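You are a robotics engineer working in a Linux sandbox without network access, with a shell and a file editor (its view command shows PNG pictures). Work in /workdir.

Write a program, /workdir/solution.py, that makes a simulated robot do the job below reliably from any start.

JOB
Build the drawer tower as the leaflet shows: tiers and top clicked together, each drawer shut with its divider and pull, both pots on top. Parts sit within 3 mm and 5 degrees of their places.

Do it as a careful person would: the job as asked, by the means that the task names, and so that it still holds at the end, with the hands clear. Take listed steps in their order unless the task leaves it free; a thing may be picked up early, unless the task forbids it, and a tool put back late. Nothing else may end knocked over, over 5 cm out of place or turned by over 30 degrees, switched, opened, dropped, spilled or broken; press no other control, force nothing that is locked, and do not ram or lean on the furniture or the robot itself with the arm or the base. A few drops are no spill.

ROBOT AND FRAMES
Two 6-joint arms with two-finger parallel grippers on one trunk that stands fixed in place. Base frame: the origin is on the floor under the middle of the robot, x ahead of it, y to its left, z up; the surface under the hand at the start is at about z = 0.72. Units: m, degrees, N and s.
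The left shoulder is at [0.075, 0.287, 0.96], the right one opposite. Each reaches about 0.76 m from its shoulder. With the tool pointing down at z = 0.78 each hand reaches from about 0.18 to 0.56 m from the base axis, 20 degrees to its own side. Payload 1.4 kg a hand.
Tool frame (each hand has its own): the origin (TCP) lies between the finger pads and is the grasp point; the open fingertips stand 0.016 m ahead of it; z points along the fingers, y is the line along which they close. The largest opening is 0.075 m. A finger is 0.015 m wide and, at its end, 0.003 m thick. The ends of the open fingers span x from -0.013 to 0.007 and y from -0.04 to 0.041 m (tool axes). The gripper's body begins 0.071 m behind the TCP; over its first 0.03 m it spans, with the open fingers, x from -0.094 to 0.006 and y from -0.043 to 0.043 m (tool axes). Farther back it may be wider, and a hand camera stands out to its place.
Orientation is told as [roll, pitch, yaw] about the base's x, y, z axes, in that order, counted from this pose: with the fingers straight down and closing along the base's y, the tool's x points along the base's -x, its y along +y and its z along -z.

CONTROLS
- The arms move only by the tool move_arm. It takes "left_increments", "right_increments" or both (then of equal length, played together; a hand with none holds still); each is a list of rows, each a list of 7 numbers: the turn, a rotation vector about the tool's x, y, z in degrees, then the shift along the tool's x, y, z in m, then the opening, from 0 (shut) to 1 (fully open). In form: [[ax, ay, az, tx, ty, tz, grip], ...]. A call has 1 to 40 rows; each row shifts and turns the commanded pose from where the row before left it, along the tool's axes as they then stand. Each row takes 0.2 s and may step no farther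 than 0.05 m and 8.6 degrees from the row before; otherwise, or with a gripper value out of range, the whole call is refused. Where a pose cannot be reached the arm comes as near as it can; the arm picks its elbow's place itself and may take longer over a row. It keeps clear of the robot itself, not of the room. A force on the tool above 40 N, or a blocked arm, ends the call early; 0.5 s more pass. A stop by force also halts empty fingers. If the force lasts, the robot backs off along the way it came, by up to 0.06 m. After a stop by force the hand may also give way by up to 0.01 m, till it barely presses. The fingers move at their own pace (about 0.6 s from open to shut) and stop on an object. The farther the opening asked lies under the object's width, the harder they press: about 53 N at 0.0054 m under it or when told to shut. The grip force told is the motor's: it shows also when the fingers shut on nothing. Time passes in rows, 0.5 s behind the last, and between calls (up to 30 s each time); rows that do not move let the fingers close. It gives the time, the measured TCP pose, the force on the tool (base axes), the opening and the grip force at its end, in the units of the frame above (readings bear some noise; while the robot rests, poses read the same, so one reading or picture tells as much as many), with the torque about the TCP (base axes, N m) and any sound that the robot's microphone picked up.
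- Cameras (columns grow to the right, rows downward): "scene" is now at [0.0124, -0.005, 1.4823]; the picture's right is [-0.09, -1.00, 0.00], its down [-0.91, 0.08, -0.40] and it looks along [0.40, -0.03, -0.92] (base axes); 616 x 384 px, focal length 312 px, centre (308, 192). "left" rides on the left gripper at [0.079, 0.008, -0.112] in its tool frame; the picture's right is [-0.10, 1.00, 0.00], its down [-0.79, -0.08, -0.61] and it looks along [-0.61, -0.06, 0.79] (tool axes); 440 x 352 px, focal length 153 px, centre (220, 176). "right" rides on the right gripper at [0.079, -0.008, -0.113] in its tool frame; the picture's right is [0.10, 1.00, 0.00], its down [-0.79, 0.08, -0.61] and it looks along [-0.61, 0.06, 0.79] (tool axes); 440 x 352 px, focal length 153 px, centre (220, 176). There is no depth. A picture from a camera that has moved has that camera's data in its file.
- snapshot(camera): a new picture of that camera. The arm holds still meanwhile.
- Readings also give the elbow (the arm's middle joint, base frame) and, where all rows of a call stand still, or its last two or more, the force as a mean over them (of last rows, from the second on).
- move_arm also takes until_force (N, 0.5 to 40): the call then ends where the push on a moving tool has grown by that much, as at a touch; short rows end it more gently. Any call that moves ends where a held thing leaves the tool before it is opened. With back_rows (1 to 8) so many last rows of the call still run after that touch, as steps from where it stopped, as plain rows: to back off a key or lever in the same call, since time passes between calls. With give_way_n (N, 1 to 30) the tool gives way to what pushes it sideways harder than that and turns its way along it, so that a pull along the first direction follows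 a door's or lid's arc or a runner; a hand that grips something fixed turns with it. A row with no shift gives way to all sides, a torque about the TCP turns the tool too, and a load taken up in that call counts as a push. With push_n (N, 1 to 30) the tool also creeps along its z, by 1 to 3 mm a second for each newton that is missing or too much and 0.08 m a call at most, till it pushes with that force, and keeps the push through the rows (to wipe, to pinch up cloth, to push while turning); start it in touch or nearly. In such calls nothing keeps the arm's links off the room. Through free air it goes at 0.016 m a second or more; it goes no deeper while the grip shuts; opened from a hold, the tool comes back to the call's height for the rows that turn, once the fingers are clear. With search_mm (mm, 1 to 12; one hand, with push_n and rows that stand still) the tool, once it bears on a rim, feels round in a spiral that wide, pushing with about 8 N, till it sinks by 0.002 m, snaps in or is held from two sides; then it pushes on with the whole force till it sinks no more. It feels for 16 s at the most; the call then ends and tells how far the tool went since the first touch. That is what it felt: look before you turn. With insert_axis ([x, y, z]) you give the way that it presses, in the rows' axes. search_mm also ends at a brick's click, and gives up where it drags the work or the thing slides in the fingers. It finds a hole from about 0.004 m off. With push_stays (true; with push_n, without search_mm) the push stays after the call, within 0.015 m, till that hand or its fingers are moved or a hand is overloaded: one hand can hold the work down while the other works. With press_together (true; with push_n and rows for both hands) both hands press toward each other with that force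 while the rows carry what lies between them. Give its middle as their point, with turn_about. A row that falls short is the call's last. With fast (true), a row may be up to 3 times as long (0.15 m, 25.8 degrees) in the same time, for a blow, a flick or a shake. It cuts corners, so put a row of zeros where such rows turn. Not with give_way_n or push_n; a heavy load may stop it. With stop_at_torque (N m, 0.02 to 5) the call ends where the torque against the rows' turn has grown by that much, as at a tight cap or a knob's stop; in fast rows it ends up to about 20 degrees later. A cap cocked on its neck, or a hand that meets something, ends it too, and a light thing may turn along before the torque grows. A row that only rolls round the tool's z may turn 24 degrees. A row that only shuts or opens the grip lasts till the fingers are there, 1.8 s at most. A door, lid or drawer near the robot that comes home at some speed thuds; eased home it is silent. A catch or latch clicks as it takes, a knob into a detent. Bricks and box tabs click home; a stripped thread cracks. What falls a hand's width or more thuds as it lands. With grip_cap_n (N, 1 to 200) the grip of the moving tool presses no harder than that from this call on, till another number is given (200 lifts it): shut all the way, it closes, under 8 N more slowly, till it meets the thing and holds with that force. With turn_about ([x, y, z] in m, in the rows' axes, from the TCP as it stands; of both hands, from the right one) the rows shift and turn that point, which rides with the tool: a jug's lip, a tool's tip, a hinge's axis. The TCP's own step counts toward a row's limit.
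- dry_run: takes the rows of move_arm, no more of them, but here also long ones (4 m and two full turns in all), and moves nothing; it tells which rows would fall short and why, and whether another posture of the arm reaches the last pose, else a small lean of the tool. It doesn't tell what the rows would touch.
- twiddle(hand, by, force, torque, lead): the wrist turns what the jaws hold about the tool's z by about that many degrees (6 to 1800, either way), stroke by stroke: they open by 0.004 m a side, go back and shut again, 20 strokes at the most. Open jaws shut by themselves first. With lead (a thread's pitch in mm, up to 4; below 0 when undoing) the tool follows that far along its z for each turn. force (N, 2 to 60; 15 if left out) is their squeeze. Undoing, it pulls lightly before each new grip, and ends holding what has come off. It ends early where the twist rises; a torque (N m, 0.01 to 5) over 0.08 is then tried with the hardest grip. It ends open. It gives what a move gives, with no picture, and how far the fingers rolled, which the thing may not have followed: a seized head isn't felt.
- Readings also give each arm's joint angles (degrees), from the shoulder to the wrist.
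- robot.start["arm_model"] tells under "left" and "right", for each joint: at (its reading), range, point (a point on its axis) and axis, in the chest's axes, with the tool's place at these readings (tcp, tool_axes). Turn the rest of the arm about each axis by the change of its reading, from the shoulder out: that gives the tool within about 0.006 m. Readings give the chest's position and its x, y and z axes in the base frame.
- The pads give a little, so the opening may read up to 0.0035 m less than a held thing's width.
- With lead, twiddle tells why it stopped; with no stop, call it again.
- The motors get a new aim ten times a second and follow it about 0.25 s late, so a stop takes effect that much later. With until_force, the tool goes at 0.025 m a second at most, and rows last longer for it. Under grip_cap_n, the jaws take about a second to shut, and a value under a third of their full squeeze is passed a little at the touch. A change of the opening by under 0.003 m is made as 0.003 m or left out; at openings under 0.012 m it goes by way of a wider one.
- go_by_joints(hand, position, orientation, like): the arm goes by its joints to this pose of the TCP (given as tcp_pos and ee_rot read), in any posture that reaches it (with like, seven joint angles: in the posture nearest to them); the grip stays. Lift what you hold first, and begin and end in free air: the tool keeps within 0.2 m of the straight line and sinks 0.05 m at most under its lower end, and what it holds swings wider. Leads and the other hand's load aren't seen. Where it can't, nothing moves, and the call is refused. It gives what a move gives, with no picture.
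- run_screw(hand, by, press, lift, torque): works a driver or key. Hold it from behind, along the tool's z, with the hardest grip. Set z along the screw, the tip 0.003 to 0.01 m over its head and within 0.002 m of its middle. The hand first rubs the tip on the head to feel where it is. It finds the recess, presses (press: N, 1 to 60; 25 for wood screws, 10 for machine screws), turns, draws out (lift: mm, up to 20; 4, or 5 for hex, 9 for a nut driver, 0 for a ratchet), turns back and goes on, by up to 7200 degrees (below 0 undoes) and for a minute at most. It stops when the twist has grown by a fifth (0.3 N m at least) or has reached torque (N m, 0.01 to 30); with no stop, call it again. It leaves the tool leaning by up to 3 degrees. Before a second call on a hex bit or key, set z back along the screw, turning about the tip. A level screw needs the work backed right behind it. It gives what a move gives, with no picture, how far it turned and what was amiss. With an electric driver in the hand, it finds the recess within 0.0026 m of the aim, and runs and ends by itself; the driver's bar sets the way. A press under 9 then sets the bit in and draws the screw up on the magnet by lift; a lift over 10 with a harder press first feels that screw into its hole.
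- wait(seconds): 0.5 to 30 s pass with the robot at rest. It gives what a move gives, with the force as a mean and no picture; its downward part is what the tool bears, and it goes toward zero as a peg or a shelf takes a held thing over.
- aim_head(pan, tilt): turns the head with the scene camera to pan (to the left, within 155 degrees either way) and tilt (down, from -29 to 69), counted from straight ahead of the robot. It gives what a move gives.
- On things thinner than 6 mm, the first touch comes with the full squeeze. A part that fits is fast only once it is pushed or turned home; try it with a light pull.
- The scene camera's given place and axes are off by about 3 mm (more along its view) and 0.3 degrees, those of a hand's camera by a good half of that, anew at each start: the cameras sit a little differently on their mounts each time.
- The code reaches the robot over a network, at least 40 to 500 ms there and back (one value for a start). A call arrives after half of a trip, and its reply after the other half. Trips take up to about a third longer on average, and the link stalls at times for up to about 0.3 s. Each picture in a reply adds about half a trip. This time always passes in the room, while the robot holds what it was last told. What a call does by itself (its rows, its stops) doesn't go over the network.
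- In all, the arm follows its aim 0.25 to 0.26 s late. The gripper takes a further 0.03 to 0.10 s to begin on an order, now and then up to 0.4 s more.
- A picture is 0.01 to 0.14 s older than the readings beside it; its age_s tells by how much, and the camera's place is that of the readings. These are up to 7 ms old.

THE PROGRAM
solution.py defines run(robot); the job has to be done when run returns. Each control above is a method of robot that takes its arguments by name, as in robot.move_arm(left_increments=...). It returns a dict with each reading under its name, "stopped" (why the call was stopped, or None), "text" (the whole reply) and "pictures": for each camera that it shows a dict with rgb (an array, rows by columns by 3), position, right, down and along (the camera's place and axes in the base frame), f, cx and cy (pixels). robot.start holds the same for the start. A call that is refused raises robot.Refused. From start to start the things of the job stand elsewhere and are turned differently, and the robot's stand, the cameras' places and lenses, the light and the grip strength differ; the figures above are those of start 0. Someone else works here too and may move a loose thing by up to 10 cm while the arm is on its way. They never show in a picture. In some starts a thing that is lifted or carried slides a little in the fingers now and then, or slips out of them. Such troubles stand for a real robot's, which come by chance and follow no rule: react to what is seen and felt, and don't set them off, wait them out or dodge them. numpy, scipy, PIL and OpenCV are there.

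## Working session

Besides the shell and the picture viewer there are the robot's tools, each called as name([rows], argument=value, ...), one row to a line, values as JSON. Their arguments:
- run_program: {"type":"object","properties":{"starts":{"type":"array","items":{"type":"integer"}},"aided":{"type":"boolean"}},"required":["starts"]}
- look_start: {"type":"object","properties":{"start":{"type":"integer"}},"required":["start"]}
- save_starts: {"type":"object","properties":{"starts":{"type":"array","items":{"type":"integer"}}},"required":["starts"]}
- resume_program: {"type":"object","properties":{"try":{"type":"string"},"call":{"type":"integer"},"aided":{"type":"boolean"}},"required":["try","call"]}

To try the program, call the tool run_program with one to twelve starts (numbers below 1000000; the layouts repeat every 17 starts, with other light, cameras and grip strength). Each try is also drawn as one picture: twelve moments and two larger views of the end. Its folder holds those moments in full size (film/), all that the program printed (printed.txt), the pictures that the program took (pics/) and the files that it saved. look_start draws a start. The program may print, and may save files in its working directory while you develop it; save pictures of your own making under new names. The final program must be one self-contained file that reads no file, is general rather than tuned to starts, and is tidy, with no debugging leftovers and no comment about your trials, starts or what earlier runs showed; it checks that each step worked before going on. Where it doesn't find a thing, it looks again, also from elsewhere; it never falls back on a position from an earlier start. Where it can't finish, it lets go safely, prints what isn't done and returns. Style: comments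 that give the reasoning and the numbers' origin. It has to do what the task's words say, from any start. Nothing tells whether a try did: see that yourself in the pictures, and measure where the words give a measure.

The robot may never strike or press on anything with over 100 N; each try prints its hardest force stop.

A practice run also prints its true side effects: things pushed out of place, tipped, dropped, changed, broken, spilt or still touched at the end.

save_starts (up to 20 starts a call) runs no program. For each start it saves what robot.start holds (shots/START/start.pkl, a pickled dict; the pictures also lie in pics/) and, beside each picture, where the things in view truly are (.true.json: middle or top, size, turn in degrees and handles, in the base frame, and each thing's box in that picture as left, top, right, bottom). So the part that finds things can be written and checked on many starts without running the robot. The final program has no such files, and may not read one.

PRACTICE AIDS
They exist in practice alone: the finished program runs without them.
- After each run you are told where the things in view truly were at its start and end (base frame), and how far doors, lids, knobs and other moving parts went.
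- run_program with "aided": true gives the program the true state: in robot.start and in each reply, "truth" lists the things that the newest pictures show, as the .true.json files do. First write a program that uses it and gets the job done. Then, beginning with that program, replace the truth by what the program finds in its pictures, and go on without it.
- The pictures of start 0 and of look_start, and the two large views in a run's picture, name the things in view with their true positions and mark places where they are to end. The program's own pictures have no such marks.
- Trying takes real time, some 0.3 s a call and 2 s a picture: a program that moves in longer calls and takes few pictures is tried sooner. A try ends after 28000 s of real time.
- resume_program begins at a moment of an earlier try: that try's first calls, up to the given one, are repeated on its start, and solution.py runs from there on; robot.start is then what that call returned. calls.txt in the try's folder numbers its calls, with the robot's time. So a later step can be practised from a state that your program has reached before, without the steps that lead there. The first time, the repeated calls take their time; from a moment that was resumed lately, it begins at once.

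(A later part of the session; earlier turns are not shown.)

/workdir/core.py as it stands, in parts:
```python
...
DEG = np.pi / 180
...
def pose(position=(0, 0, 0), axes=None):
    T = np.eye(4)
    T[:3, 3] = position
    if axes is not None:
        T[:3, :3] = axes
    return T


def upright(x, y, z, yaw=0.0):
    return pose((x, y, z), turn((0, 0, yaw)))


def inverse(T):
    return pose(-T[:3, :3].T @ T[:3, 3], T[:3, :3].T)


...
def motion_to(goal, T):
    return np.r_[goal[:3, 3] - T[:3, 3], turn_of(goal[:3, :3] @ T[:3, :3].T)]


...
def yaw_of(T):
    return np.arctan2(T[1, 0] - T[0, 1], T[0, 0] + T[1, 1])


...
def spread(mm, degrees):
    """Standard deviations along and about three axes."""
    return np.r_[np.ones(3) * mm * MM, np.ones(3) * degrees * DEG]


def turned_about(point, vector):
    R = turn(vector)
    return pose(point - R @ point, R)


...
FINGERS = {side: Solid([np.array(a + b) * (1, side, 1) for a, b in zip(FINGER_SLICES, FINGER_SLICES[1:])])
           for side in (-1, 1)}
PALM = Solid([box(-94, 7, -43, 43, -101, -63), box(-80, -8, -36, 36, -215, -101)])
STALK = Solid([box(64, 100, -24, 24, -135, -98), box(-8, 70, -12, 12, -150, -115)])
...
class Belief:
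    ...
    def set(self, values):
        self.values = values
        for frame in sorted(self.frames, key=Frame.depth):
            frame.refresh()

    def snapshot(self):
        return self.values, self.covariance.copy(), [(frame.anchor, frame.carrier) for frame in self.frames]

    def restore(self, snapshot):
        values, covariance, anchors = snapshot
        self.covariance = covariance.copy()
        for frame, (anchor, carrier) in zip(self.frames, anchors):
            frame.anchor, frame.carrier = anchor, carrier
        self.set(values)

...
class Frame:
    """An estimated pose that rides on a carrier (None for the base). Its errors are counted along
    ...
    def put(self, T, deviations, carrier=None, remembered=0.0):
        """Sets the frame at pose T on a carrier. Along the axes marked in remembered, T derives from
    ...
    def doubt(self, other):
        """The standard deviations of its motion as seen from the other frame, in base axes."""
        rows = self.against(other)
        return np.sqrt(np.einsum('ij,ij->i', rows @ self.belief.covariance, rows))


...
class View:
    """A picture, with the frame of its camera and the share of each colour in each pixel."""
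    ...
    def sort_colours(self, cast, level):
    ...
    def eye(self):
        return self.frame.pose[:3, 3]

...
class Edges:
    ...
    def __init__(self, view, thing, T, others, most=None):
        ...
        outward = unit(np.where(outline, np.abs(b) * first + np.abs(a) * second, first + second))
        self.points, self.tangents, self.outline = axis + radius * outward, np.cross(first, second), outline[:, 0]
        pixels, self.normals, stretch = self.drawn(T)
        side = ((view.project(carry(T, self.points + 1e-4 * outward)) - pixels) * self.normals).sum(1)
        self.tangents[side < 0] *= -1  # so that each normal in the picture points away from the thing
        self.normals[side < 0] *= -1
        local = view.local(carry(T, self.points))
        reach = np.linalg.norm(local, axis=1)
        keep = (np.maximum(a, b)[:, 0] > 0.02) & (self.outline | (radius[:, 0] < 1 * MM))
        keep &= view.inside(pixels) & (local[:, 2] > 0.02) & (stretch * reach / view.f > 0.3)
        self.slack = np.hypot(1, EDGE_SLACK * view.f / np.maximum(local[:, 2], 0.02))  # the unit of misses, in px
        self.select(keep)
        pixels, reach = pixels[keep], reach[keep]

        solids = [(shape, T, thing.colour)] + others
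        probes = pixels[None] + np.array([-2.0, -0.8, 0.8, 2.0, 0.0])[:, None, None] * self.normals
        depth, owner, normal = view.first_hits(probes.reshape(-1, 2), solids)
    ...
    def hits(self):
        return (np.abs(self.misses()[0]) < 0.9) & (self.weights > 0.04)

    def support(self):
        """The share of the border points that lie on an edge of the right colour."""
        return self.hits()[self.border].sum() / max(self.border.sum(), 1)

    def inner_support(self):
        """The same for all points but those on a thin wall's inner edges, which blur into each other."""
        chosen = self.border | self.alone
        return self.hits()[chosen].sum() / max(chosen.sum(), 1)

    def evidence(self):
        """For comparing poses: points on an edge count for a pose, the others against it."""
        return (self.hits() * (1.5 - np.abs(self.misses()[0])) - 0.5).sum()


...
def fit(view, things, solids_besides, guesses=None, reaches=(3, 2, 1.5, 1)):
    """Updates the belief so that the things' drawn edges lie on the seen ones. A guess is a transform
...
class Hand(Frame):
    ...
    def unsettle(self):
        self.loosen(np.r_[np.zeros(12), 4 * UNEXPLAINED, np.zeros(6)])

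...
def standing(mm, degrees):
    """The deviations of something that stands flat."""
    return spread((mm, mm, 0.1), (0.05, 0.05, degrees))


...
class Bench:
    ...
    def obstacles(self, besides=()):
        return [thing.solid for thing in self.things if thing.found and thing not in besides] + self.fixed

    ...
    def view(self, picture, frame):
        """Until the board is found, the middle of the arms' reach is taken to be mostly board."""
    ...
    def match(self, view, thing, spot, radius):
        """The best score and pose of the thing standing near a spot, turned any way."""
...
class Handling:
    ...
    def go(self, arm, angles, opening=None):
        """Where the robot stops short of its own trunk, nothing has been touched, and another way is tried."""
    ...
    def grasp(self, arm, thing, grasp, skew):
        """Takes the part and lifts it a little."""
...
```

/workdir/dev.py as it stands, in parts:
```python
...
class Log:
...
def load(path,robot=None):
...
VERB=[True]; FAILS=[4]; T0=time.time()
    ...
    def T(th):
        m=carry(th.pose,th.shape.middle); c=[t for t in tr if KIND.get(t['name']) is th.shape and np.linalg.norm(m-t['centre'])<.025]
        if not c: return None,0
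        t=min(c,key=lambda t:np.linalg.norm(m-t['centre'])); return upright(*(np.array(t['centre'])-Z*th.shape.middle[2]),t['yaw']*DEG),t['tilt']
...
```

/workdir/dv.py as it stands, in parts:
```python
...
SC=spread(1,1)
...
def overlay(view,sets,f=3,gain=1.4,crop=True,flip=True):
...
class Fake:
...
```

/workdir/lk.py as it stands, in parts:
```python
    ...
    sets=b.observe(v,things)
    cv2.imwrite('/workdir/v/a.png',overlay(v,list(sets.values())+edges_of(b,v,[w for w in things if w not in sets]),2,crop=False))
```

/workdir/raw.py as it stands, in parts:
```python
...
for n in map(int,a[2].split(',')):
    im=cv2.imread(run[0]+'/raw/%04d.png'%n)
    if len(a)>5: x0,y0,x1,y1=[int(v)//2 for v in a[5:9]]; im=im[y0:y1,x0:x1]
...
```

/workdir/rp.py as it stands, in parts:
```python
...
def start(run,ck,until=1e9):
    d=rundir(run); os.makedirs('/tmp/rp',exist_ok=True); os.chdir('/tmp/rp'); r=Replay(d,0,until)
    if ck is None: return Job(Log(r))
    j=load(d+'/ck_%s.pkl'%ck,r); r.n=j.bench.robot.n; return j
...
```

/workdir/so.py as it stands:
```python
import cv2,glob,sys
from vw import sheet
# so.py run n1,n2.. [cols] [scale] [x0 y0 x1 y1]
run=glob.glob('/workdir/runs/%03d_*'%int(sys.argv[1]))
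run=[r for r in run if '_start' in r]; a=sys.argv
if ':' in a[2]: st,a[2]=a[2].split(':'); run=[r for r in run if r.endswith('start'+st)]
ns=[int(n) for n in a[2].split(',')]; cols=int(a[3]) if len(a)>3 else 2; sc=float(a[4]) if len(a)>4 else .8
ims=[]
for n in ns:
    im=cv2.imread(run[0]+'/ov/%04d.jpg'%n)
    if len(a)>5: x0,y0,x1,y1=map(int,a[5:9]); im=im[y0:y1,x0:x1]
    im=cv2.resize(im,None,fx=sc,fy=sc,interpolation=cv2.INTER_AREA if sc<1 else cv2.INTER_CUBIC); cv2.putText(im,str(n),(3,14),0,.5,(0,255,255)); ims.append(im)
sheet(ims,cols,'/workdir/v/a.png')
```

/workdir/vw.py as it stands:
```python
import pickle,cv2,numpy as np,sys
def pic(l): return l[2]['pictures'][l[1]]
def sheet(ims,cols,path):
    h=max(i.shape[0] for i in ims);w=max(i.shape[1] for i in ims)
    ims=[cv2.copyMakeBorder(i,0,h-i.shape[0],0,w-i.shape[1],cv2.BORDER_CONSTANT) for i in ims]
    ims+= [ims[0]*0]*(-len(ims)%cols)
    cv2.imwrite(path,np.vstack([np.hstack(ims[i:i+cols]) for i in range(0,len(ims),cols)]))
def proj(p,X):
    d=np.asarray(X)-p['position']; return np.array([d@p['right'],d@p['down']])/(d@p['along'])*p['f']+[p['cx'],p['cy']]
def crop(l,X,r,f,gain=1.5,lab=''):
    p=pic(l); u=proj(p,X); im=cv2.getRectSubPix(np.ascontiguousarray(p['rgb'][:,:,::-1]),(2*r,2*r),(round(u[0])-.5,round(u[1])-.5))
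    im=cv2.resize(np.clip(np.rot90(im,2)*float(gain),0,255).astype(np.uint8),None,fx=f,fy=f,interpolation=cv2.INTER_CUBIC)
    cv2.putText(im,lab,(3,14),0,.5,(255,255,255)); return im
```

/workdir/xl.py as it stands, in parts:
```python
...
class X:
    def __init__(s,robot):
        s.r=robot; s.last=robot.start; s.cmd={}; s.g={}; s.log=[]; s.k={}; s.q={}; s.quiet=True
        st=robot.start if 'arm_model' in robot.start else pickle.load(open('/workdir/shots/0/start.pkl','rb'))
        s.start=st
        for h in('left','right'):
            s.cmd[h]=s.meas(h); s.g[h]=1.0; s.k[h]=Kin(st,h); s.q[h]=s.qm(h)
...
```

```bash
cd /workdir && cat > r6.py <<'E'
from rp import *
import core
j=start(sys.argv[1],sys.argv[2],int(sys.argv[3])); b=j.bench
_adopt=Bench.adopt
def adopt(s,view,thing,T,whole):
    before=s.belief.snapshot(); ims=[]
    for h in range(2):
        thing.put(T@upright(0,0,0,h*np.pi),standing(5,6))
        e=fit(view,[thing],s.solids_besides).get(thing)
        print(s.robot.n,thing.name,'yaw %.0f'%(yaw_of(thing.pose)/DEG),thing.pose[:3,3],len(e),e.support(),e.inner_support(),e.evidence(),e.hits().sum())
        ims.append(overlay(view,[e],3)); s.belief.restore(before)
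    sheet(ims,2,'/workdir/v/a.png')
    return _adopt(s,view,thing,T,whole)
Bench.adopt=adopt
go(j)
E
python3 r6.py 40:243 stock 36 | tail -8
```

```text
 put_down drawer [ 0.297 -0.364]
  look 26 0.1s drawer:134/0.91/0.90
  look 31 0.2s top_tray:35/0.80/0.79 drawer:159/0.99/0.76
  look 34 0.0s 
34 purple tier yaw 15 [0.434 0.024 0.726] 305 0.65 0.6462585034013606 77.72042514930756 194
34 purple tier yaw -166 [0.434 0.02  0.726] 291 0.7575757575757576 0.7481481481481481 79.1989220060733 206
  look 36 0.1s top_tray:31/0.68/0.81 purple_tier:132/0.92/0.68 JUMP purple_tier [-4.9  4.2  0.   0.  -0.  -0.4]
end
```

View /workdir/v/a.png

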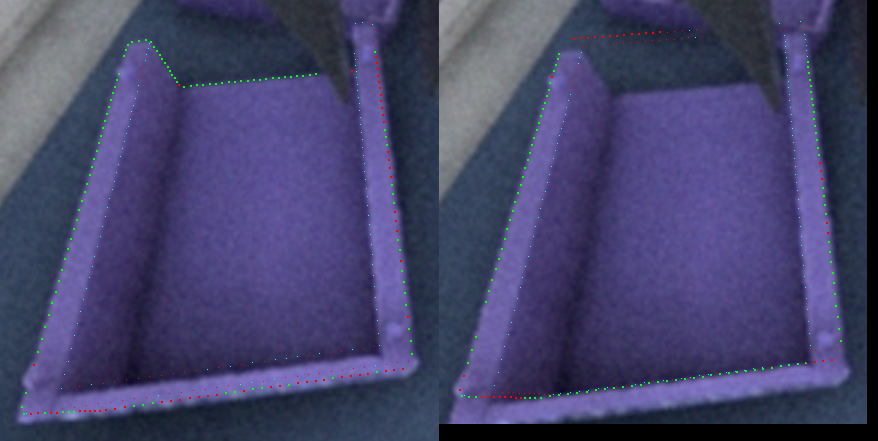

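```bash
cd /workdir && cat > r6.py <<'E'
from rp import *
import core
j=start(sys.argv[1],sys.argv[2],int(sys.argv[3])); b=j.bench
_adopt=Bench.adopt
def adopt(s,view,thing,T,whole):
    before=s.belief.snapshot(); H=view.frame.carrier
    if H: print('doubt',(H.doubt(None)/SC).round(1)); P=H.pose
    for uns,reaches in itertools.product((0,1),((3,2,1.5,1),(6,4,3,2,1.5,1))):
      for h in range(2):
        thing.put(T@upright(0,0,0,h*np.pi),standing(5,6))
        if uns and H: H.unsettle()
        e=fit(view,[thing],s.solids_besides,None,reaches).get(thing)
        print(s.robot.n,uns,len(reaches),thing.name,'yaw %.0f'%(yaw_of(thing.pose)/DEG),thing.pose[:3,3],len(e),'%.2f %.2f %.0f'%(e.support(),e.inner_support(),e.evidence()),H and (motion_to(H.pose,P)/SC).round(1))
        s.belief.restore(before)
    return _adopt(s,view,thing,T,whole)
Bench.adopt=adopt
go(j)
E
python3 r6.py 40:243 stock 36 | tail -11; python3 so.py 40 243:5,7,9 3 0.6
```

```text
doubt [1.7 1.5 2.2 0.2 0.2 0.3]
34 0 4 purple tier yaw 15 [0.434 0.024 0.726] 305 0.65 0.65 78 [ 0.3 -0.3 -0.2 -0.1 -0.  -0. ]
34 0 4 purple tier yaw -166 [0.434 0.02  0.726] 291 0.76 0.75 79 [-0.1  0.3 -0.5  0.   0.   0. ]
34 0 6 purple tier yaw 14 [0.433 0.026 0.726] 310 0.89 0.92 119 [ 0.  -0.1 -0.5  0.1  0.  -0. ]
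34 0 6 purple tier yaw -166 [0.433 0.026 0.726] 293 0.74 0.76 82 [ 0.1 -0.2 -0.4  0.   0.  -0. ]
34 1 4 purple tier yaw 15 [0.434 0.023 0.726] 310 0.73 0.70 97 [ 0.6 -1.1 -0.5 -0.4 -0.  -0. ]
34 1 4 purple tier yaw -166 [0.434 0.021 0.726] 291 0.80 0.78 97 [-0.1  1.1 -1.2  0.2  0.1  0.1]
34 1 6 purple tier yaw 14 [0.433 0.027 0.726] 310 0.96 0.96 144 [ 0.1  0.3 -1.1  0.3 -0.  -0.1]
34 1 6 purple tier yaw -166 [0.433 0.026 0.726] 293 0.86 0.84 112 [-0.  -0.1 -1.   0.1  0.1 -0.1]
  look 36 0.2s top_tray:31/0.68/0.81 purple_tier:132/0.92/0.68 JUMP purple_tier [-4.9  4.2  0.   0.  -0.  -0.4]
end
```

View /workdir/v/a.png

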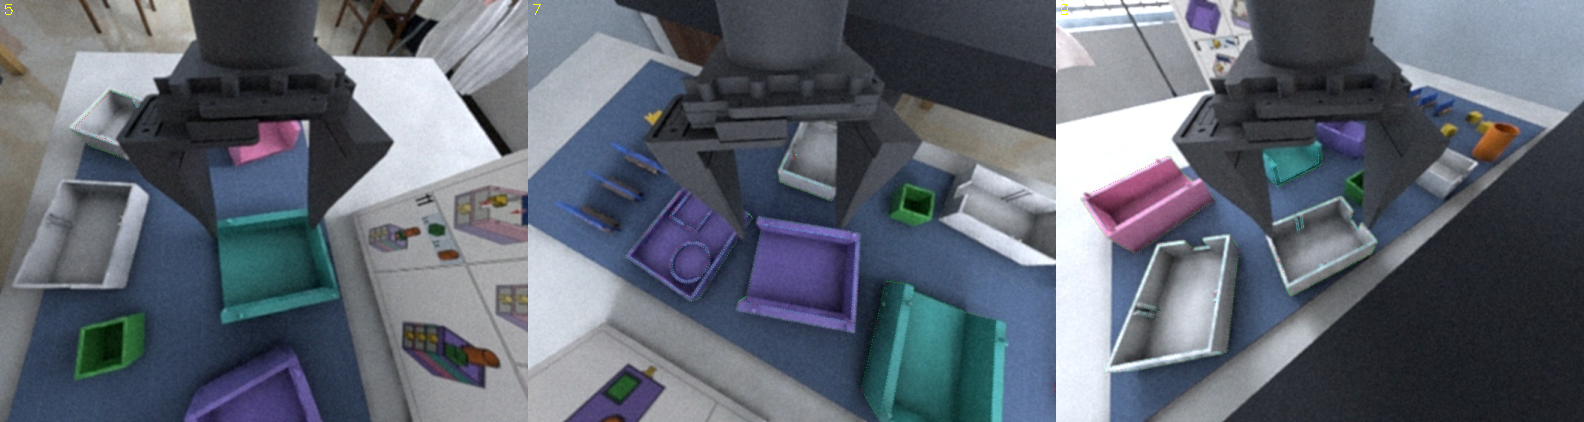

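```bash
cd /workdir && for s in 244 238 236; do echo "## $s"; grep -E 'grasp divider|insert divider|JUMP.*divider|LOST:divider|put_down divider|SETBACK|built divider' runs/040_start$s/log.txt | sed -E 's/^( *look [0-9]+) [^JL]*/\1 /; s/  */ /g' | cut -c1-150 | head -24; done
```

```text
## 244
 grasp divider right [-8. 0. 33.] x [1. 0. 0.] w 2.0 n=97
 insert divider 1 OK [-0.3 0.4 0. -0.4 -0.1 -0.1] true [0.7 0. 0.5 0. ] tilt 1
 built divider [ 0. 0. -0. -0.1 0. -0. ] true [0.7 0. 0.5 0. ] tilt 0
 grasp divider right [-8. 0. 33.] x [1. 0. 0.] w 2.0 n=180
 insert divider 1 FAILED [-1.4 1.4 28.7 0.7 -0.7 0.1] true [ 4.2 0.7 29.5 1. ] tilt 1
 insert divider -1 FAILED [-4.6 0.1 -0.2 -0.3 0.5 0.2] true [0. 0.7 0.5 1. ] tilt 1
 insert divider 1 FAILED [-1.6 -0.3 28.9 0.2 -0.3 0.1] true [ 2.8 -0.7 30.5 1. ] tilt 0
 insert divider -1 FAILED [-2.4 1. 26.7 -0.6 -3.4 0.4] true [ 2.8 0.7 27.5 1. ] tilt 3
 insert divider 1 FAILED [-1.7 1.5 28.8 0.9 -0.3 0.1] true [ 3.5 1.4 30.5 0. ] tilt 1
SETBACK n=215 the divider would not go in ['advance', 'build_in']
 insert divider 1 FAILED [ 1.7 0.2 27.1 -0.5 3.2 -0.2] true [-2.1 0. 26.5 0. ] tilt 3
 insert divider -1 FAILED [ 1.2 1.8 28.5 0.4 0. 0.4] true [-3.5 1.4 29.5 0. ] tilt 1
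 insert divider 1 FAILED [ 4.5 0.4 -0.2 -0.4 0.1 -0.2] true [-0.7 0. 0.5 0. ] tilt 1
 insert divider -1 FAILED [ 1.7 1.2 28.5 0.5 0.1 -0.1] true [-3.5 1.4 29.5 0. ] tilt 1
 insert divider 1 FAILED [ 1.1 0.9 26.6 0.2 2.1 -0.1] true [-2.8 0.7 28.5 0. ] tilt 3
SETBACK n=255 the divider would not go in ['advance', 'build_in']
 insert divider 1 FAILED [-1.3 -0.3 28.1 0.1 -0.1 0.1] true [ 4.2 -0.7 29.5 0. ] tilt 1
 insert divider -1 FAILED [-4.3 0.3 -0.7 -0.6 0.3 0.1] true [0.7 0. 0.5 0. ] tilt 1
 insert divider 1 FAILED [-1.7 0.1 28.3 0.3 -0.1 0.4] true [ 3.5 0. 29.5 0. ] tilt 1
 insert divider -1 FAILED [-1.7 1.3 27.4 0.4 -1.2 -0. ] true [ 3.5 1.4 29.5 0. ] tilt 2
 insert divider 1 FAILED [-1.8 0.1 27.8 0.5 -0.6 0.1] true [ 3.5 0. 29.5 0. ] tilt 1
SETBACK n=292 the divider would not go in ['advance', 'build_in']
 insert divider 1 FAILED [ 4.5 0.5 -0.6 -0.3 0.3 -0.2] true [0. 0.7 0.5 0. ] tilt 1
 insert divider -1 FAILED [ 1.8 1.9 27.7 0.7 0.4 -0.3] true [-2.8 2.1 29.5 0. ] tilt 2
## 238
 grasp divider right [-8. 0. 33.] x [1. 0. 0.] w 1.8 n=114
 insert divider 1 OK [ 0.2 0.1 0.1 -0.5 -0.2 0. ] true [-0. 0.7 0.5 0. ] tilt 0
 built divider [-0. 0.1 0. -0.4 -0. 0.1] true [-0.7 0. 0.5 0. ] tilt 0
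 grasp divider right [-8. 0. 33.] x [1. 0. 0.] w 1.8 n=202
 insert divider 1 FAILED [ 2.3 0.8 26.7 0.3 -1.1 0.4] true [ 4.2 0.7 28.5 0. ] tilt 3
 insert divider -1 FAILED [-1.1 0. 4.6 -0.3 -0.4 0.2] true [-0. 0.7 5.5 0. ] tilt 3
 insert divider 1 OK [-1.1 0.2 0.2 -0.6 0.5 -0.2] true [-0. 0.7 0.5 0. ] tilt 2
 built divider [-0. 0.1 0. -0.4 -0. 0.1] true [ 0.7 0. -0.5 0. ] tilt 0
 grasp divider right [-8. 0. 33.] x [1. 0. 0.] w 1.8 n=317
 insert divider 1 OK [-1.2 -0.1 0.1 -0.5 -0.1 0. ] true [-0. 0.7 -0.5 0. ] tilt 1
 built divider [-0. 0. 0. -0.3 -0. 0. ] true [-0. 0.7 -0.5 0. ] tilt 0
## 236
 grasp divider right [-8. 0. 33.] x [1. 0. 0.] w 1.9 n=104
 insert divider 1 OK [-0.9 0.2 -0.6 -0.4 -0. 0. ] true [0. 0.7 0.5 0. ] tilt 1
 built divider [-0. 0. 0. -0.2 -0. -0.1] true [0.7 0. 0.5 0. ] tilt 0
 grasp divider right [-4. 0. 34.] x [-1. 0. 0.3] w 1.9 n=203
 insert divider 1 OK [-0.3 -0.3 -0.4 -0.9 0.4 -0. ] true [-0.9 0. -0.5 0. ] tilt 1
 built divider [-0. 0. 0. -0.2 -0. -0.1] true [-0.9 0. -0.5 0. ] tilt 0
 grasp divider right skew 14 [ 8. 0. 33.] x [-1. 0. 0.] w 2.3 n=295
 insert divider 1 FAILED [-0.1 0.5 10.5 0.2 -0.5 0.2] true [ 0.7 1.4 11.5 0. ] tilt 4
 insert divider -1 FAILED [-0.5 0.1 10.4 0.2 0.1 0. ] true [ 0.5 0. 11.5 0. ] tilt 4
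 insert divider 1 FAILED [-0.3 0.3 7.8 -0.2 -0.3 0.1] true [0.5 0. 8.5 0. ] tilt 3
 insert divider -1 FAILED [-0.9 0.6 6.3 0.2 -0.2 0. ] true [-0.2 0.7 7.5 0. ] tilt 3
 insert divider 1 FAILED [-0.4 0.3 7.8 0. -0.1 -0.1] true [-0.2 0.7 8.5 0. ] tilt 3
SETBACK n=339 the divider would not go in ['advance', 'build_in']
 look 345 JUMP divider [-0.2 -0. 4.8 -0. 1.1 0. ]
 look 348 LOST:divider LOST:pink_tier LOST:purple_tier
 insert divider 1 FAILED [ 6.5 0.1 23.4 0.6 -2.2 -0.6] true [ 4. -0.6 29.5 0. ] tilt 5
 insert divider -1 FAILED [-1.6 1.4 24.6 0.6 0.4 0.3] true [-2.1 1.4 32.5 0. ] tilt 2
 look 360 LOST:divider LOST:pink_tier LOST:purple_tier
 insert divider 1 FAILED [ 2.5 0.7 21.2 0.2 -0.2 -0.2] true [ 1.4 0.7 28.5 -1. ] tilt 3
 insert divider -1 FAILED [-2.7 2. 24.1 0.5 0.1 0.3] true [-4.2 2.1 32.5 0. ] tilt 3
 look 373 LOST:divider LOST:pink_tier LOST:purple_tier
 insert divider 1 FAILED [ 4.1 2.3 20.9 0.1 -0.2 -0.5] true [ 2.8 2.1 28.5 -1. ] tilt 3
SETBACK n=375 the divider would not go in ['advance', 'build_in']
 insert divider 1 FAILED [ 3. 0.4 23.8 0.2 -1.2 -0.1] true [ 4.7 1.5 31.5 0. ] tilt 1
```

```bash
cd /workdir && grep -A12 'STEP divider' runs/040_start244/log.txt | sed -n 14,26p | cut -c1-170; python3 so.py 40 244:177,182,185,102 4 1.3 300 150 600 560
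```

```text
--
STEP divider [ 0.49  -0.311] n=174
  look 176 0.0s 
 grasp divider right  [-8.  0. 33.] x [1. 0. 0.] w 2.0 n=180
  look 182 0.1s teal_tier:179/0.88/0.92 drawer:106/0.96/0.93 divider:34/0.94/0.94 pink_tier:167/0.99/0.99 drawer:79/1.00/0.94 purple_tier:50/1.00/1.00
  look 185 0.1s teal_tier:137/0.85/0.91 drawer:122/1.00/0.93 divider:33/1.00/0.98 pink_tier:172/1.00/1.00 drawer:79/0.97/0.94 purple_tier:64/1.00/1.00
  look 189 0.1s teal_tier:99/0.83/0.91 drawer:108/0.89/0.89 divider:33/0.97/0.95 pink_tier:166/1.00/0.99 drawer:75/0.96/0.89 purple_tier:47/1.00/1.00
 insert divider 1 FAILED [-1.4  1.4 28.7  0.7 -0.7  0.1] true [ 4.2  0.7 29.5  1. ] tilt 1
  look 192 0.1s teal_tier:172/0.90/0.93 drawer:105/0.91/0.90 divider:32/0.97/0.95 pink_tier:99/0.95/0.97 drawer:75/1.00/0.96 LOST:purple_tier
  look 195 0.1s drawer:111/0.72/0.84 divider:60/0.97/0.96 pink_tier:162/0.99/0.99 drawer:69/1.00/0.94 purple_tier:53/1.00/1.00
 insert divider -1 FAILED [-4.6  0.1 -0.2 -0.3  0.5  0.2] true [0.  0.7 0.5 1. ] tilt 1
  look 198 0.1s teal_tier:152/0.82/0.89 drawer:121/0.88/0.92 divider:68/0.96/0.96 pink_tier:173/0.99/0.99 drawer:78/1.00/0.94 purple_tier:64/1.00/1.00
  look 201 0.1s teal_tier:92/0.84/0.90 drawer:109/0.96/0.93 divider:67/0.97/0.96 pink_tier:168/0.93/0.94 drawer:75/0.99/0.90 purple_tier:47/1.00/1.00[ WARN:0@0.007] global loadsave.cpp:275 findDecoder imread_('/workdir/runs/040_start244/ov/0177.jpg'): can't open/read file: check file path/integrity
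Traceback (most recent call last):
  File "/workdir/so.py", line 11, in <module>
    if len(a)>5: x0,y0,x1,y1=map(int,a[5:9]); im=im[y0:y1,x0:x1]
                                                 ~~^^^^^^^^^^^^^
TypeError: 'NoneType' object is not subscriptable
```

View /workdir/v/a.png

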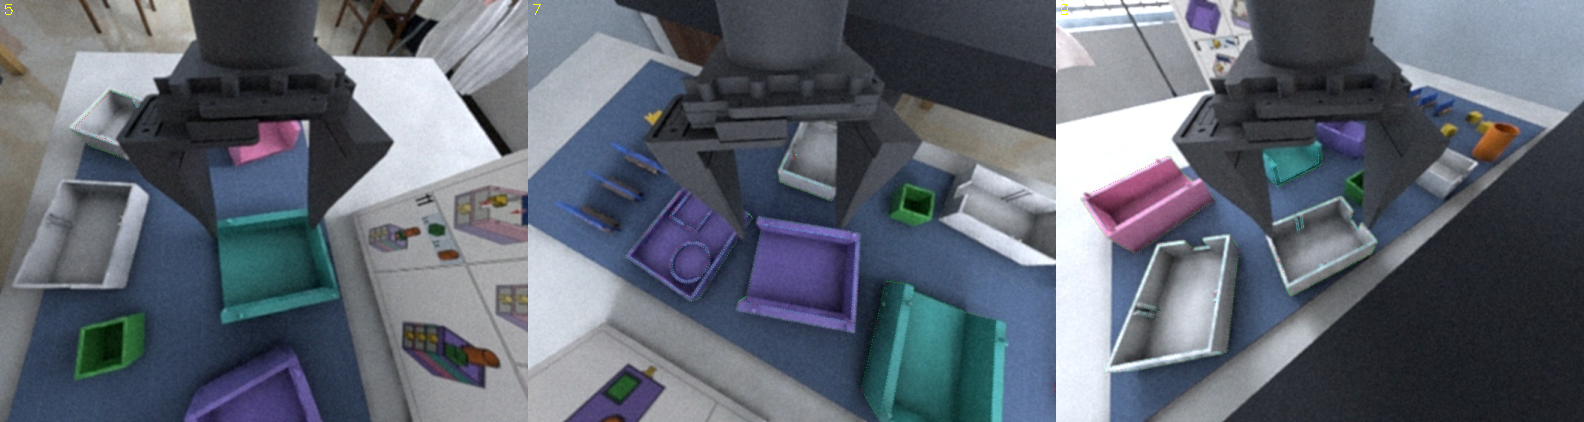

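```bash
cd /workdir && python3 so.py 40 244:176,182,185,102 4 1.2 300 230 580 640
```

```text
(no output)
```

View /workdir/v/a.png

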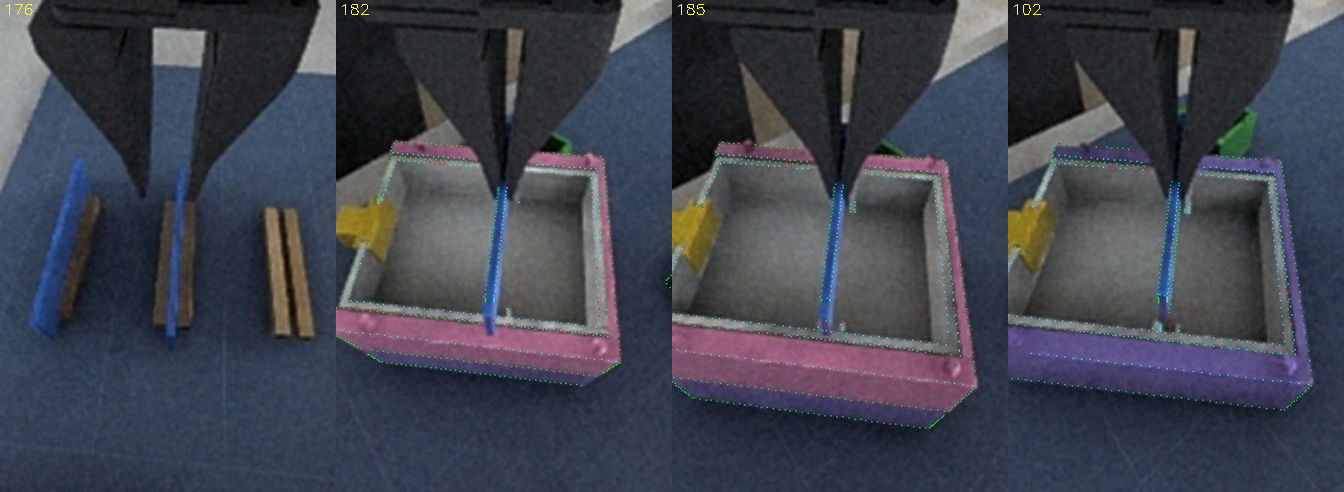

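```bash
cd /workdir && cat t18.py | head -30; python3 t18.py 38 40 | head -30; for s in 235 242; do echo "## $s"; grep -E 'grasp pull|insert pull|JUMP.*pull|LOST:pull|put_down pull|SETBACK|built pull' runs/040_start$s/log.txt | sed -E 's/^( *look [0-9]+) [^JL]*/\1 /; s/  */ /g' | cut -c1-130 | head -22; done
```

```text
import re,glob,sys,numpy as np,collections
np.set_printoptions(precision=1,suppress=True,linewidth=170)
D=collections.defaultdict(list); F=collections.Counter()
for r in sys.argv[1:]:
  for f in glob.glob('runs/%03d_*/log.txt'%int(r)):
    for l in open(f):
        m=re.match(r' insert (\S+) (\S+) (OK|FAILED) \[([^\]]*)\]',l)
        if m:
            k=m.group(1).split('_')[-1]
            if m.group(3)=='OK': D[k].append([float(x) for x in m.group(4).split()])
            else: F[k]+=1
for k,v in D.items(): v=np.array(v); print('%-8s'%k,len(v),'failed',F[k],'min',v.min(0),'max',v.max(0))
drawer   61 failed 8 min [-1.1 -0.9 -0.3 -1.1 -0.6 -0.3] max [1.  0.5 3.1 0.2 0.6 0.3]
pull     58 failed 40 min [-1.7 -0.5 -2.3 -0.7 -0.3 -1.5] max [1.2 1.1 3.1 0.  0.8 0.6]
divider  56 failed 46 min [-2.1 -0.4 -1.9 -0.9 -0.3 -0.4] max [2.4 1.1 1.5 0.3 0.5 0.3]
tier     39 failed 1 min [-1.5 -1.7  0.  -0.4 -0.4 -0.8] max [1.5 0.7 2.4 0.1 0.3 0.5]
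tray     17 failed 2 min [-0.5 -1.3 -0.3 -0.2 -0.6 -0.9] max [1.2 1.7 1.6 0.6 0.5 0.6]
pot      13 failed 3 min [-2.2 -0.6 -4.2 -0.7 -2.  -0.3] max [1.  0.8 1.5 0.3 5.1 0.5]
cup      13 failed 0 min [-0.9 -0.6 -2.5 -1.1 -0.  -0.2] max [0.8 2.4 2.1 0.5 1.3 0.3]
## 235
 grasp pull left [ 0. 0. 20.] x [1. 0. 0.] w 23.4 n=40
 put_down pull [0.262 0.082]
 grasp pull right [ 0. 0. 20.] x [-1. 0. 0.] w 23.6 n=88
 look 93 JUMP pull [ 0.6 0. 0.1 0.1 6.4 -0. ]
 insert pull 1 FAILED [-0.3 0.3 6.4 -0.6 1.1 -0.3] true [0.7 0.6 7.2 0. ] tilt 6
 look 106 LOST:pull JUMP purple_tier [ 7.3 -4.9 0. -0. -0. -2.7]
 insert pull -1 FAILED [ 0.8 -0.1 7.5 0. -1.6 2.1] true [-0.6 -0.2 8.2 2. ] tilt 9
 look 109 LOST:pull LOST:drawer JUMP purple_tier [ 2.5 -4. 0. 0. 0. -0.4]
 insert pull 1 FAILED [-0. 0.4 8.2 -0.1 -0.2 0.6] true [-0.4 0.4 9.2 0. ] tilt 8
 look 118 LOST:pull LOST:purple_tier LOST:drawer
 insert pull -1 FAILED [ 0.9 0.6 8.1 -0.3 -0.9 0.9] true [0.7 0.4 9.2 1. ] tilt 9
 insert pull 1 FAILED [ 0.4 0.7 7.7 -0.4 0. 0.1] true [-0.4 0.9 9.2 0. ] tilt 8
SETBACK n=133 the pull would not go in ['advance', 'build_in']
 look 142 LOST:pull LOST:drawer
 look 147 LOST:pull LOST:drawer
 insert pull 1 FAILED [-1.2 2.4 17.5 0.5 -0.4 0.5] true [-4.6 6.8 -0.8 0. ] tilt 9
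 look 150 LOST:pull LOST:drawer
 look 155 LOST:pull LOST:drawer
 insert pull -1 FAILED [-1.6 2.9 17.3 0.6 0.1 0.8] true [-4.6 15.2 -2.8 1. ] tilt 9
 look 158 LOST:pull LOST:drawer
 look 163 LOST:pull LOST:drawer
 insert pull 1 FAILED [-1.5 1. 17.8 0.3 0.3 1. ] true [-4.7 8.2 -0.8 1. ] tilt 8
## 242
 grasp pull left [-8. 0. 21.] x [-0.9 0. -0.5] w 23.6 n=71
 insert pull 1 FAILED [ 2.2 0.5 18.3 0.5 0.4 -0.1] true [ 0.7 0.6 19.2 0. ] tilt 1
 insert pull 1 FAILED [ 1.5 0.4 18.3 0.6 0.6 -0.3] true [ 1.4 -0.2 18.2 0. ] tilt 1
 insert pull 1 FAILED [ 1.8 0.2 18.7 0.1 0.4 -0. ] true [ 1.4 -0.2 19.2 0. ] tilt 1
 insert pull 1 FAILED [11.3 -1.2 19.5 0. -1.7 0.3] true [11.3 -1.6 19.2 0. ] tilt 1
 insert pull 1 FAILED [ 1.3 0.3 18.7 0.3 0.6 -0.1] true [ 2.1 0.6 19.2 0. ] tilt 1
SETBACK n=102 the pull would not go in ['advance', 'build_in']
 look 113 JUMP pull [ 0.2 -0. -0.6 0. 4. -0. ]
 insert pull 1 FAILED [11. -0.3 20.1 0.2 2.2 0. ] true [12. -0.9 19.2 0. ] tilt 2
 insert pull 1 FAILED [10. -0.4 20.2 0. -1.6 0.1] true [11.3 -0.2 19.2 0. ] tilt 5
 insert pull 1 FAILED [ 0.3 -0.8 19.3 0.6 0.4 -0.2] true [ 0.3 -0.2 18.2 -1. ] tilt 3
 insert pull 1 FAILED [11. -0.6 20.4 -0.1 -1.5 0.2] true [11.6 -0.4 19.2 0. ] tilt 5
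 look 135 JUMP pull [ 0.5 0. 1.5 0. 5.9 -0. ]
 insert pull 1 FAILED [ 5.8 0.3 18.3 0.6 -2.2 -0.2] true [ 6. 1.1 18.2 -1. ] tilt 10
SETBACK n=139 the pull would not go in ['advance', 'build_in']
 put_down pull [0.363 0.128]
 look 153 JUMP pull [-0.2 0.4 0. 0. -0. -2.8]
 grasp pull right [ 4. 0. 21.] x [ 1. 0. -0.3] w 23.6 n=157
 look 159 JUMP pull [-3.2 -0.4 -0.3 -0.4 0.3 0.1]
 insert pull 1 FAILED [ 0.3 0.1 18.4 0.2 0.6 -0.2] true [ 1.7 -0.2 19.2 -1. ] tilt 2
 insert pull -1 OK [-0.9 0.4 -1.2 -0.2 -0.1 0.3] true [-0.4 0.6 -0.8 0. ] tilt 1
 built pull [ 0. -0.1 -0.4 2. -0. 0.1] true [ 0.3 -0.2 -0.8 0. ] tilt 3
```

```bash
cd /workdir && ls runs/040_start235/ov | sed -n 18,34p | tr '\n' ' '; python3 so.py 40 235:90,93,97,100,103,106 3 2.0 330 330 560 520
```

```text
0068.jpg 0071.jpg 0075.jpg 0078.jpg 0081.jpg 0084.jpg 0090.jpg 0093.jpg 0097.jpg 0100.jpg 0106.jpg 0109.jpg 0115.jpg 0118.jpg 0124.jpg 0127.jpg 0133.jpg [ WARN:0@0.017] global loadsave.cpp:275 findDecoder imread_('/workdir/runs/040_start235/ov/0103.jpg'): can't open/read file: check file path/integrity
Traceback (most recent call last):
  File "/workdir/so.py", line 11, in <module>
    if len(a)>5: x0,y0,x1,y1=map(int,a[5:9]); im=im[y0:y1,x0:x1]
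                                                 ~~^^^^^^^^^^^^^
TypeError: 'NoneType' object is not subscriptable
```

```bash
cd /workdir && python3 so.py 40 235:90,93,97,100,106,109 3 2.0 330 330 560 520
```

```text
(no output)
```

View /workdir/v/a.png

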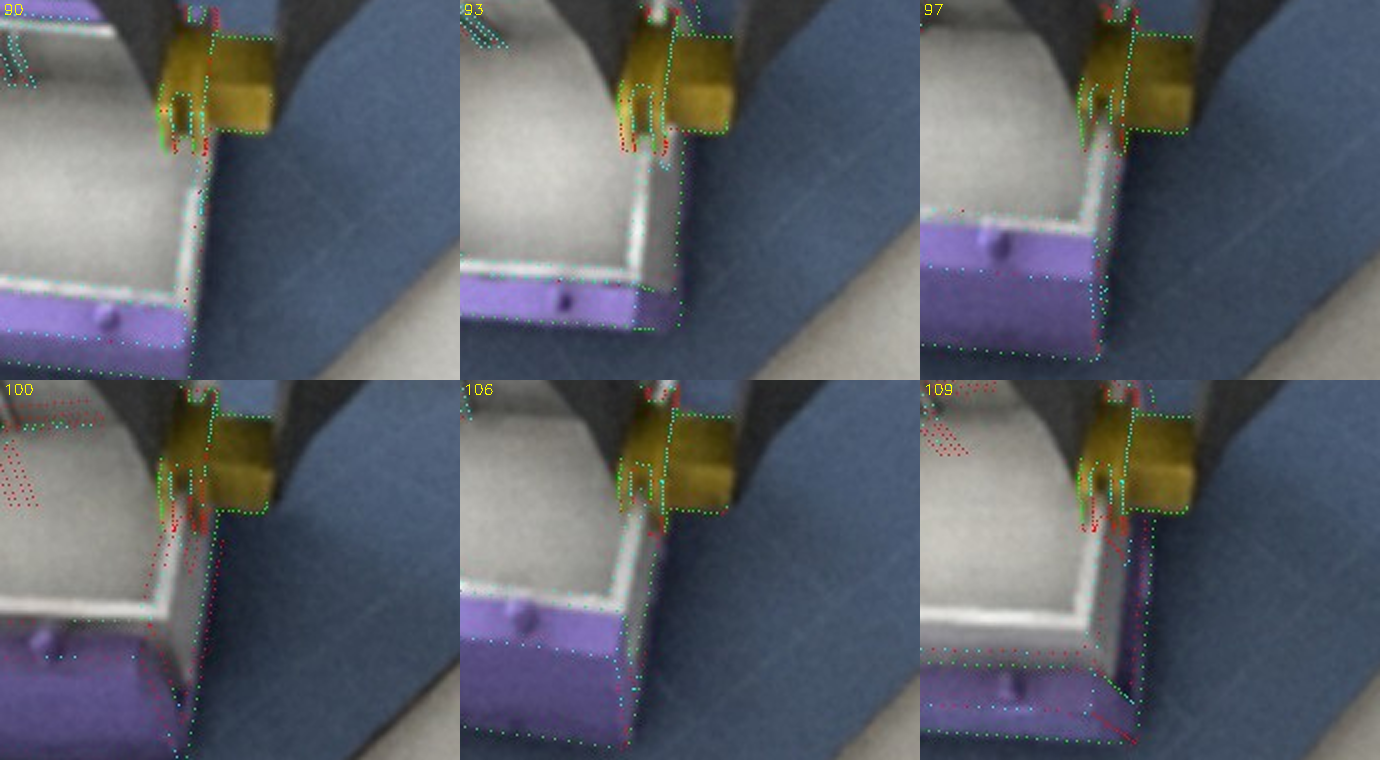

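```bash
cd /workdir && cat > t22.py <<'E'
# first-try success by part, arm, grasp
import re,glob,sys,collections
D=collections.defaultdict(list)
for r in sys.argv[1:]:
  for f in sorted(glob.glob('runs/%03d_*/log.txt'%int(r))):
    cur=None
    for l in open(f):
        m=re.match(r' grasp (\S+) (\S+) .*x \[([^\]]*)\] w (\S+)',l)
        if m:
            x=[float(v) for v in m.group(3).split()]; k=m.group(1).split('_')[-1]
            key=(k,m.group(2),round(float(m.group(4))) if k=='pull' else '','lean' if abs(x[2])>.1 else 'up'); cur=None
        m=re.match(r' insert (\S+) (\S+) (OK|FAILED)',l)
        if m:
            if cur is None: cur=[]; D[key].append(cur)
            cur.append(m.group(3)=='OK')
for k in sorted(D,key=str):
    v=D[k]; print(*k,'n',len(v),'first',sum(c[0] for c in v),'tries',[len(c)*(1 if c[-1] else -1) for c in v if not c[0]])
E
python3 t22.py 37 38 40
```

```text
cup left  lean n 1 first 1 tries []
cup right  lean n 12 first 12 tries []
divider right  lean n 1 first 1 tries []
divider right  up n 56 first 50 tries [2, 2, 12, 3, -30, 2]
drawer left  lean n 11 first 10 tries [2]
drawer left  up n 23 first 20 tries [2, -5, 2]
drawer right  lean n 6 first 6 tries []
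drawer right  up n 22 first 22 tries []
pot left  lean n 8 first 5 tries [2, 2, 2]
pot right  lean n 3 first 3 tries []
pot right  up n 2 first 2 tries []
pull left 24 lean n 2 first 1 tries [-10]
pull right 23 up n 7 first 7 tries []
pull right 24 lean n 3 first 1 tries [2, 2]
pull right 24 up n 47 first 43 tries [2, 3, 23, 4]
tier left  lean n 7 first 7 tries []
tier left  up n 32 first 31 tries [2]
tray right  up n 17 first 15 tries [2, 2]
```

```bash
cd /workdir && grep checkpoint runs/040_start235/log.txt | head -4; cat > r7.py <<'E'
# landscape of a held part's in-plane pose at call n
from rp import *
j=start(sys.argv[1],sys.argv[2],int(sys.argv[3])); b=j.bench; N=int(sys.argv[3]); V=[]
_v=Bench.view
def view(s,p,f): V.append(_v(s,p,f)); return V[-1]
Bench.view=view
VERB[0]=False
go(j); arm=next(a for a in b.arms if a.held); t=arm.held; v=V[-1]
print('local',(motion_to(t.local,inverse(arm.grasp.pose))/SC).round(1))
L0=inverse(arm.grasp.pose); ims=[]; R=[]
for ang in range(-15,16,3):
    best=(-1e9,)
    for dx,dz in itertools.product(range(-6,7,2),range(-6,7,2)):
        t.put(arm.hand.pose@pose(np.array([dx,0,dz])*MM)@turned_about(.008*Z,ang*DEG*Y)@L0,spread((1,.3,1),(.3,.1,.3)),arm.hand)
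        s=b.belief.snapshot(); e=fit(v,[t],b.solids_besides,None,(1.5,1))[t]
        r=(e.evidence(),e.support(),e.hits().mean(),len(e),(motion_to(t.local,L0)/SC).round(1))
        if r[0]>best[0]: best=r; im=overlay(v,[e],6)
        b.belief.restore(s)
    print(ang,'%.0f %.2f %.2f %d'%best[:4],best[4]); R.append(best[0]); ims.append(im)
sheet([ims[i] for i in (1,3,5,7,9)],5,'/workdir/v/a.png')
E
python3 r7.py 40:235 s1 90 | tail -13
```

```text
== checkpoint stock call 16 t=54 real 73
== checkpoint s0 call 60 t=119 real 155
== checkpoint s1 call 78 t=150 real 209
== checkpoint b133 call 133 t=230 real 433
end
local [-0.9 -0.1 -1.4  0.1  0.  -0.1]
-15 18 0.56 0.58 118 [ -0.9  -0.1  -6.2  -0.  -15.   -0. ]
-12 33 0.47 0.59 167 [ -4.5  -0.1  -6.2  -0.  -12.    0. ]
-9 33 0.53 0.63 161 [-6.8  0.2  2.4  0.  -9.   0. ]
-6 40 0.80 0.67 169 [-1.5 -0.1 -2.2 -0.  -6.  -0. ]
-3 46 0.78 0.71 161 [-2.6 -0.  -0.   0.  -3.  -0. ]
0 54 0.81 0.74 158 [-3.   0.1  0.6  0.1  0.   0. ]
3 52 0.79 0.71 156 [-2.3  0.1  0.6  0.1  3.   0. ]
6 54 0.82 0.72 156 [-1.8  0.1  0.4  0.1  6.   0. ]
9 55 0.77 0.71 154 [-2.   0.1  1.8  0.1  9.   0. ]
12 61 0.81 0.74 160 [ 0.1  0.1 -0.5  0.1 12.  -0. ]
15 58 0.81 0.72 159 [ 0.6  0.  -0.7  0.1 15.  -0. ]
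```

View /workdir/v/a.png

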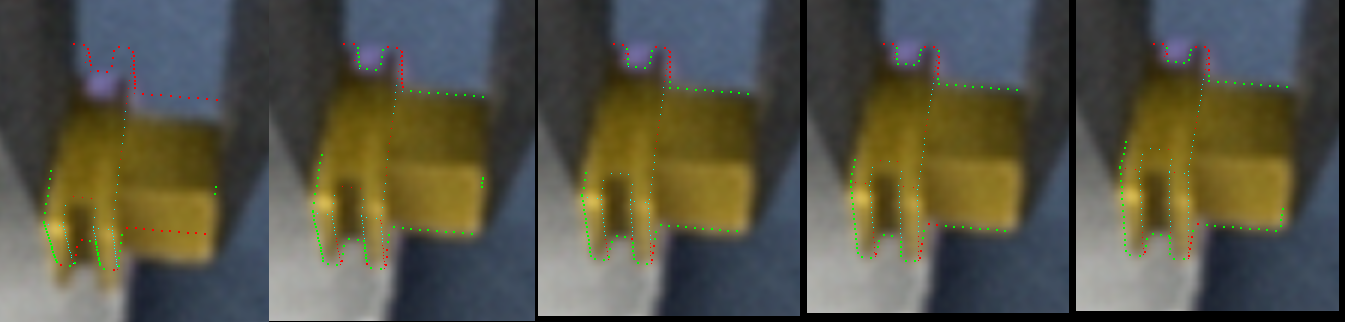

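```bash
cd /workdir && cat > mt.py <<'E'
"""a bench rebuilt from one recorded look (camera taken as exact)"""
from dev import *
from PIL import Image
def looks(runs,want):
    for r in runs:
        for d in sorted(glob.glob('/workdir/runs/%03d_start*'%r)):
            if not os.path.exists(d+'/meta.pkl'): continue
            for e in pickle.load(open(d+'/meta.pkl','rb')):
                if want(e): yield d,e
ST=pickle.load(open('/workdir/shots/0/start.pkl','rb'))
def rebuild(d,e):
    b=Bench(Fake(ST)); cam=Frame(b.belief,e['cam'],np.zeros(6)); b.belief.set(b.belief.values)
    for t,(T,found,held) in zip(b.things,e['things']): t.put(T,np.zeros(6)); t.found=found
    hands=[s for T,w in e['hands'] for s in [(PALM,T,None),(STALK,T,None)]+[(FINGERS[k],T@pose((0,k*w/2,0)),None) for k in(-1,1)]]
    b.solids_besides=lambda things:b.obstacles(things)+hands
    v=View(dict(rgb=np.array(Image.open(d+'/raw/%04d.png'%e['n'])),f=e['f'],cx=e['centre'][0]+.5,cy=e['centre'][1]+.5),cam); v.sort_colours(*e['light'])
    return b,v
E
cat > t23.py <<'E'
# free in-plane fit of held pulls: scatter of the turn
from mt import *
import core
def first_held(e): return any(e['things'][i][2] for i in (12,13,14))
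L=[]; last=None
for d,e in looks([38,40],first_held):
    i=next(i for i in (12,13,14) if e['things'][i][2])
    if (d,i)!=last: L.append((d,e,i))
    last=(d,i)
R=[]
for d,e,i in L[::int(sys.argv[1])]:
    b,v=rebuild(d,e); t=b.things[i]; T=t.pose; row=[]
    for a in (-5,0,5):
        t.put(T@turned_about(.01*Z,a*DEG*Y),spread((3,.4,3),(.3,6,.3)))
        s=fit(v,[t],b.solids_besides)[t]; m=motion_to(inverse(T)@t.pose,np.eye(4))/SC
        sg=np.sign((inverse(T)@v.frame.pose)[0,3]); row.append((m[0]*sg,m[2],m[4]*sg,s.support(),s.hits().mean()))
    R.append(row)
R=np.array(R); print(len(R)); print('median\n',np.median(R,0).round(2)); print('mad\n',(1.48*np.median(np.abs(R-np.median(R,0)),0)).round(2))
E
python3 t23.py 1; sed -i 's/self.outline | (radius\[:, 0\] < 1 \* MM)/self.outline | (radius[:, 0] < 2 * MM)/' core.py; python3 t23.py 1
```

```text
59
median
 [[-0.12  0.02  0.55  0.89  0.84]
 [ 0.08  0.2   0.22  0.9   0.84]
 [ 0.23  0.3  -0.41  0.9   0.84]]
mad
 [[0.34 0.42 1.33 0.07 0.07]
 [0.2  0.31 1.76 0.07 0.07]
 [0.45 0.24 2.73 0.05 0.07]]
59
median
 [[ 0.   -0.03  0.49  0.89  0.84]
 [ 0.09  0.18  0.12  0.9   0.84]
 [ 0.31  0.25 -1.72  0.9   0.83]]
mad
 [[0.38 0.5  1.7  0.08 0.06]
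 [0.23 0.41 2.51 0.06 0.08]
 [0.5  0.25 3.68 0.06 0.07]]
```

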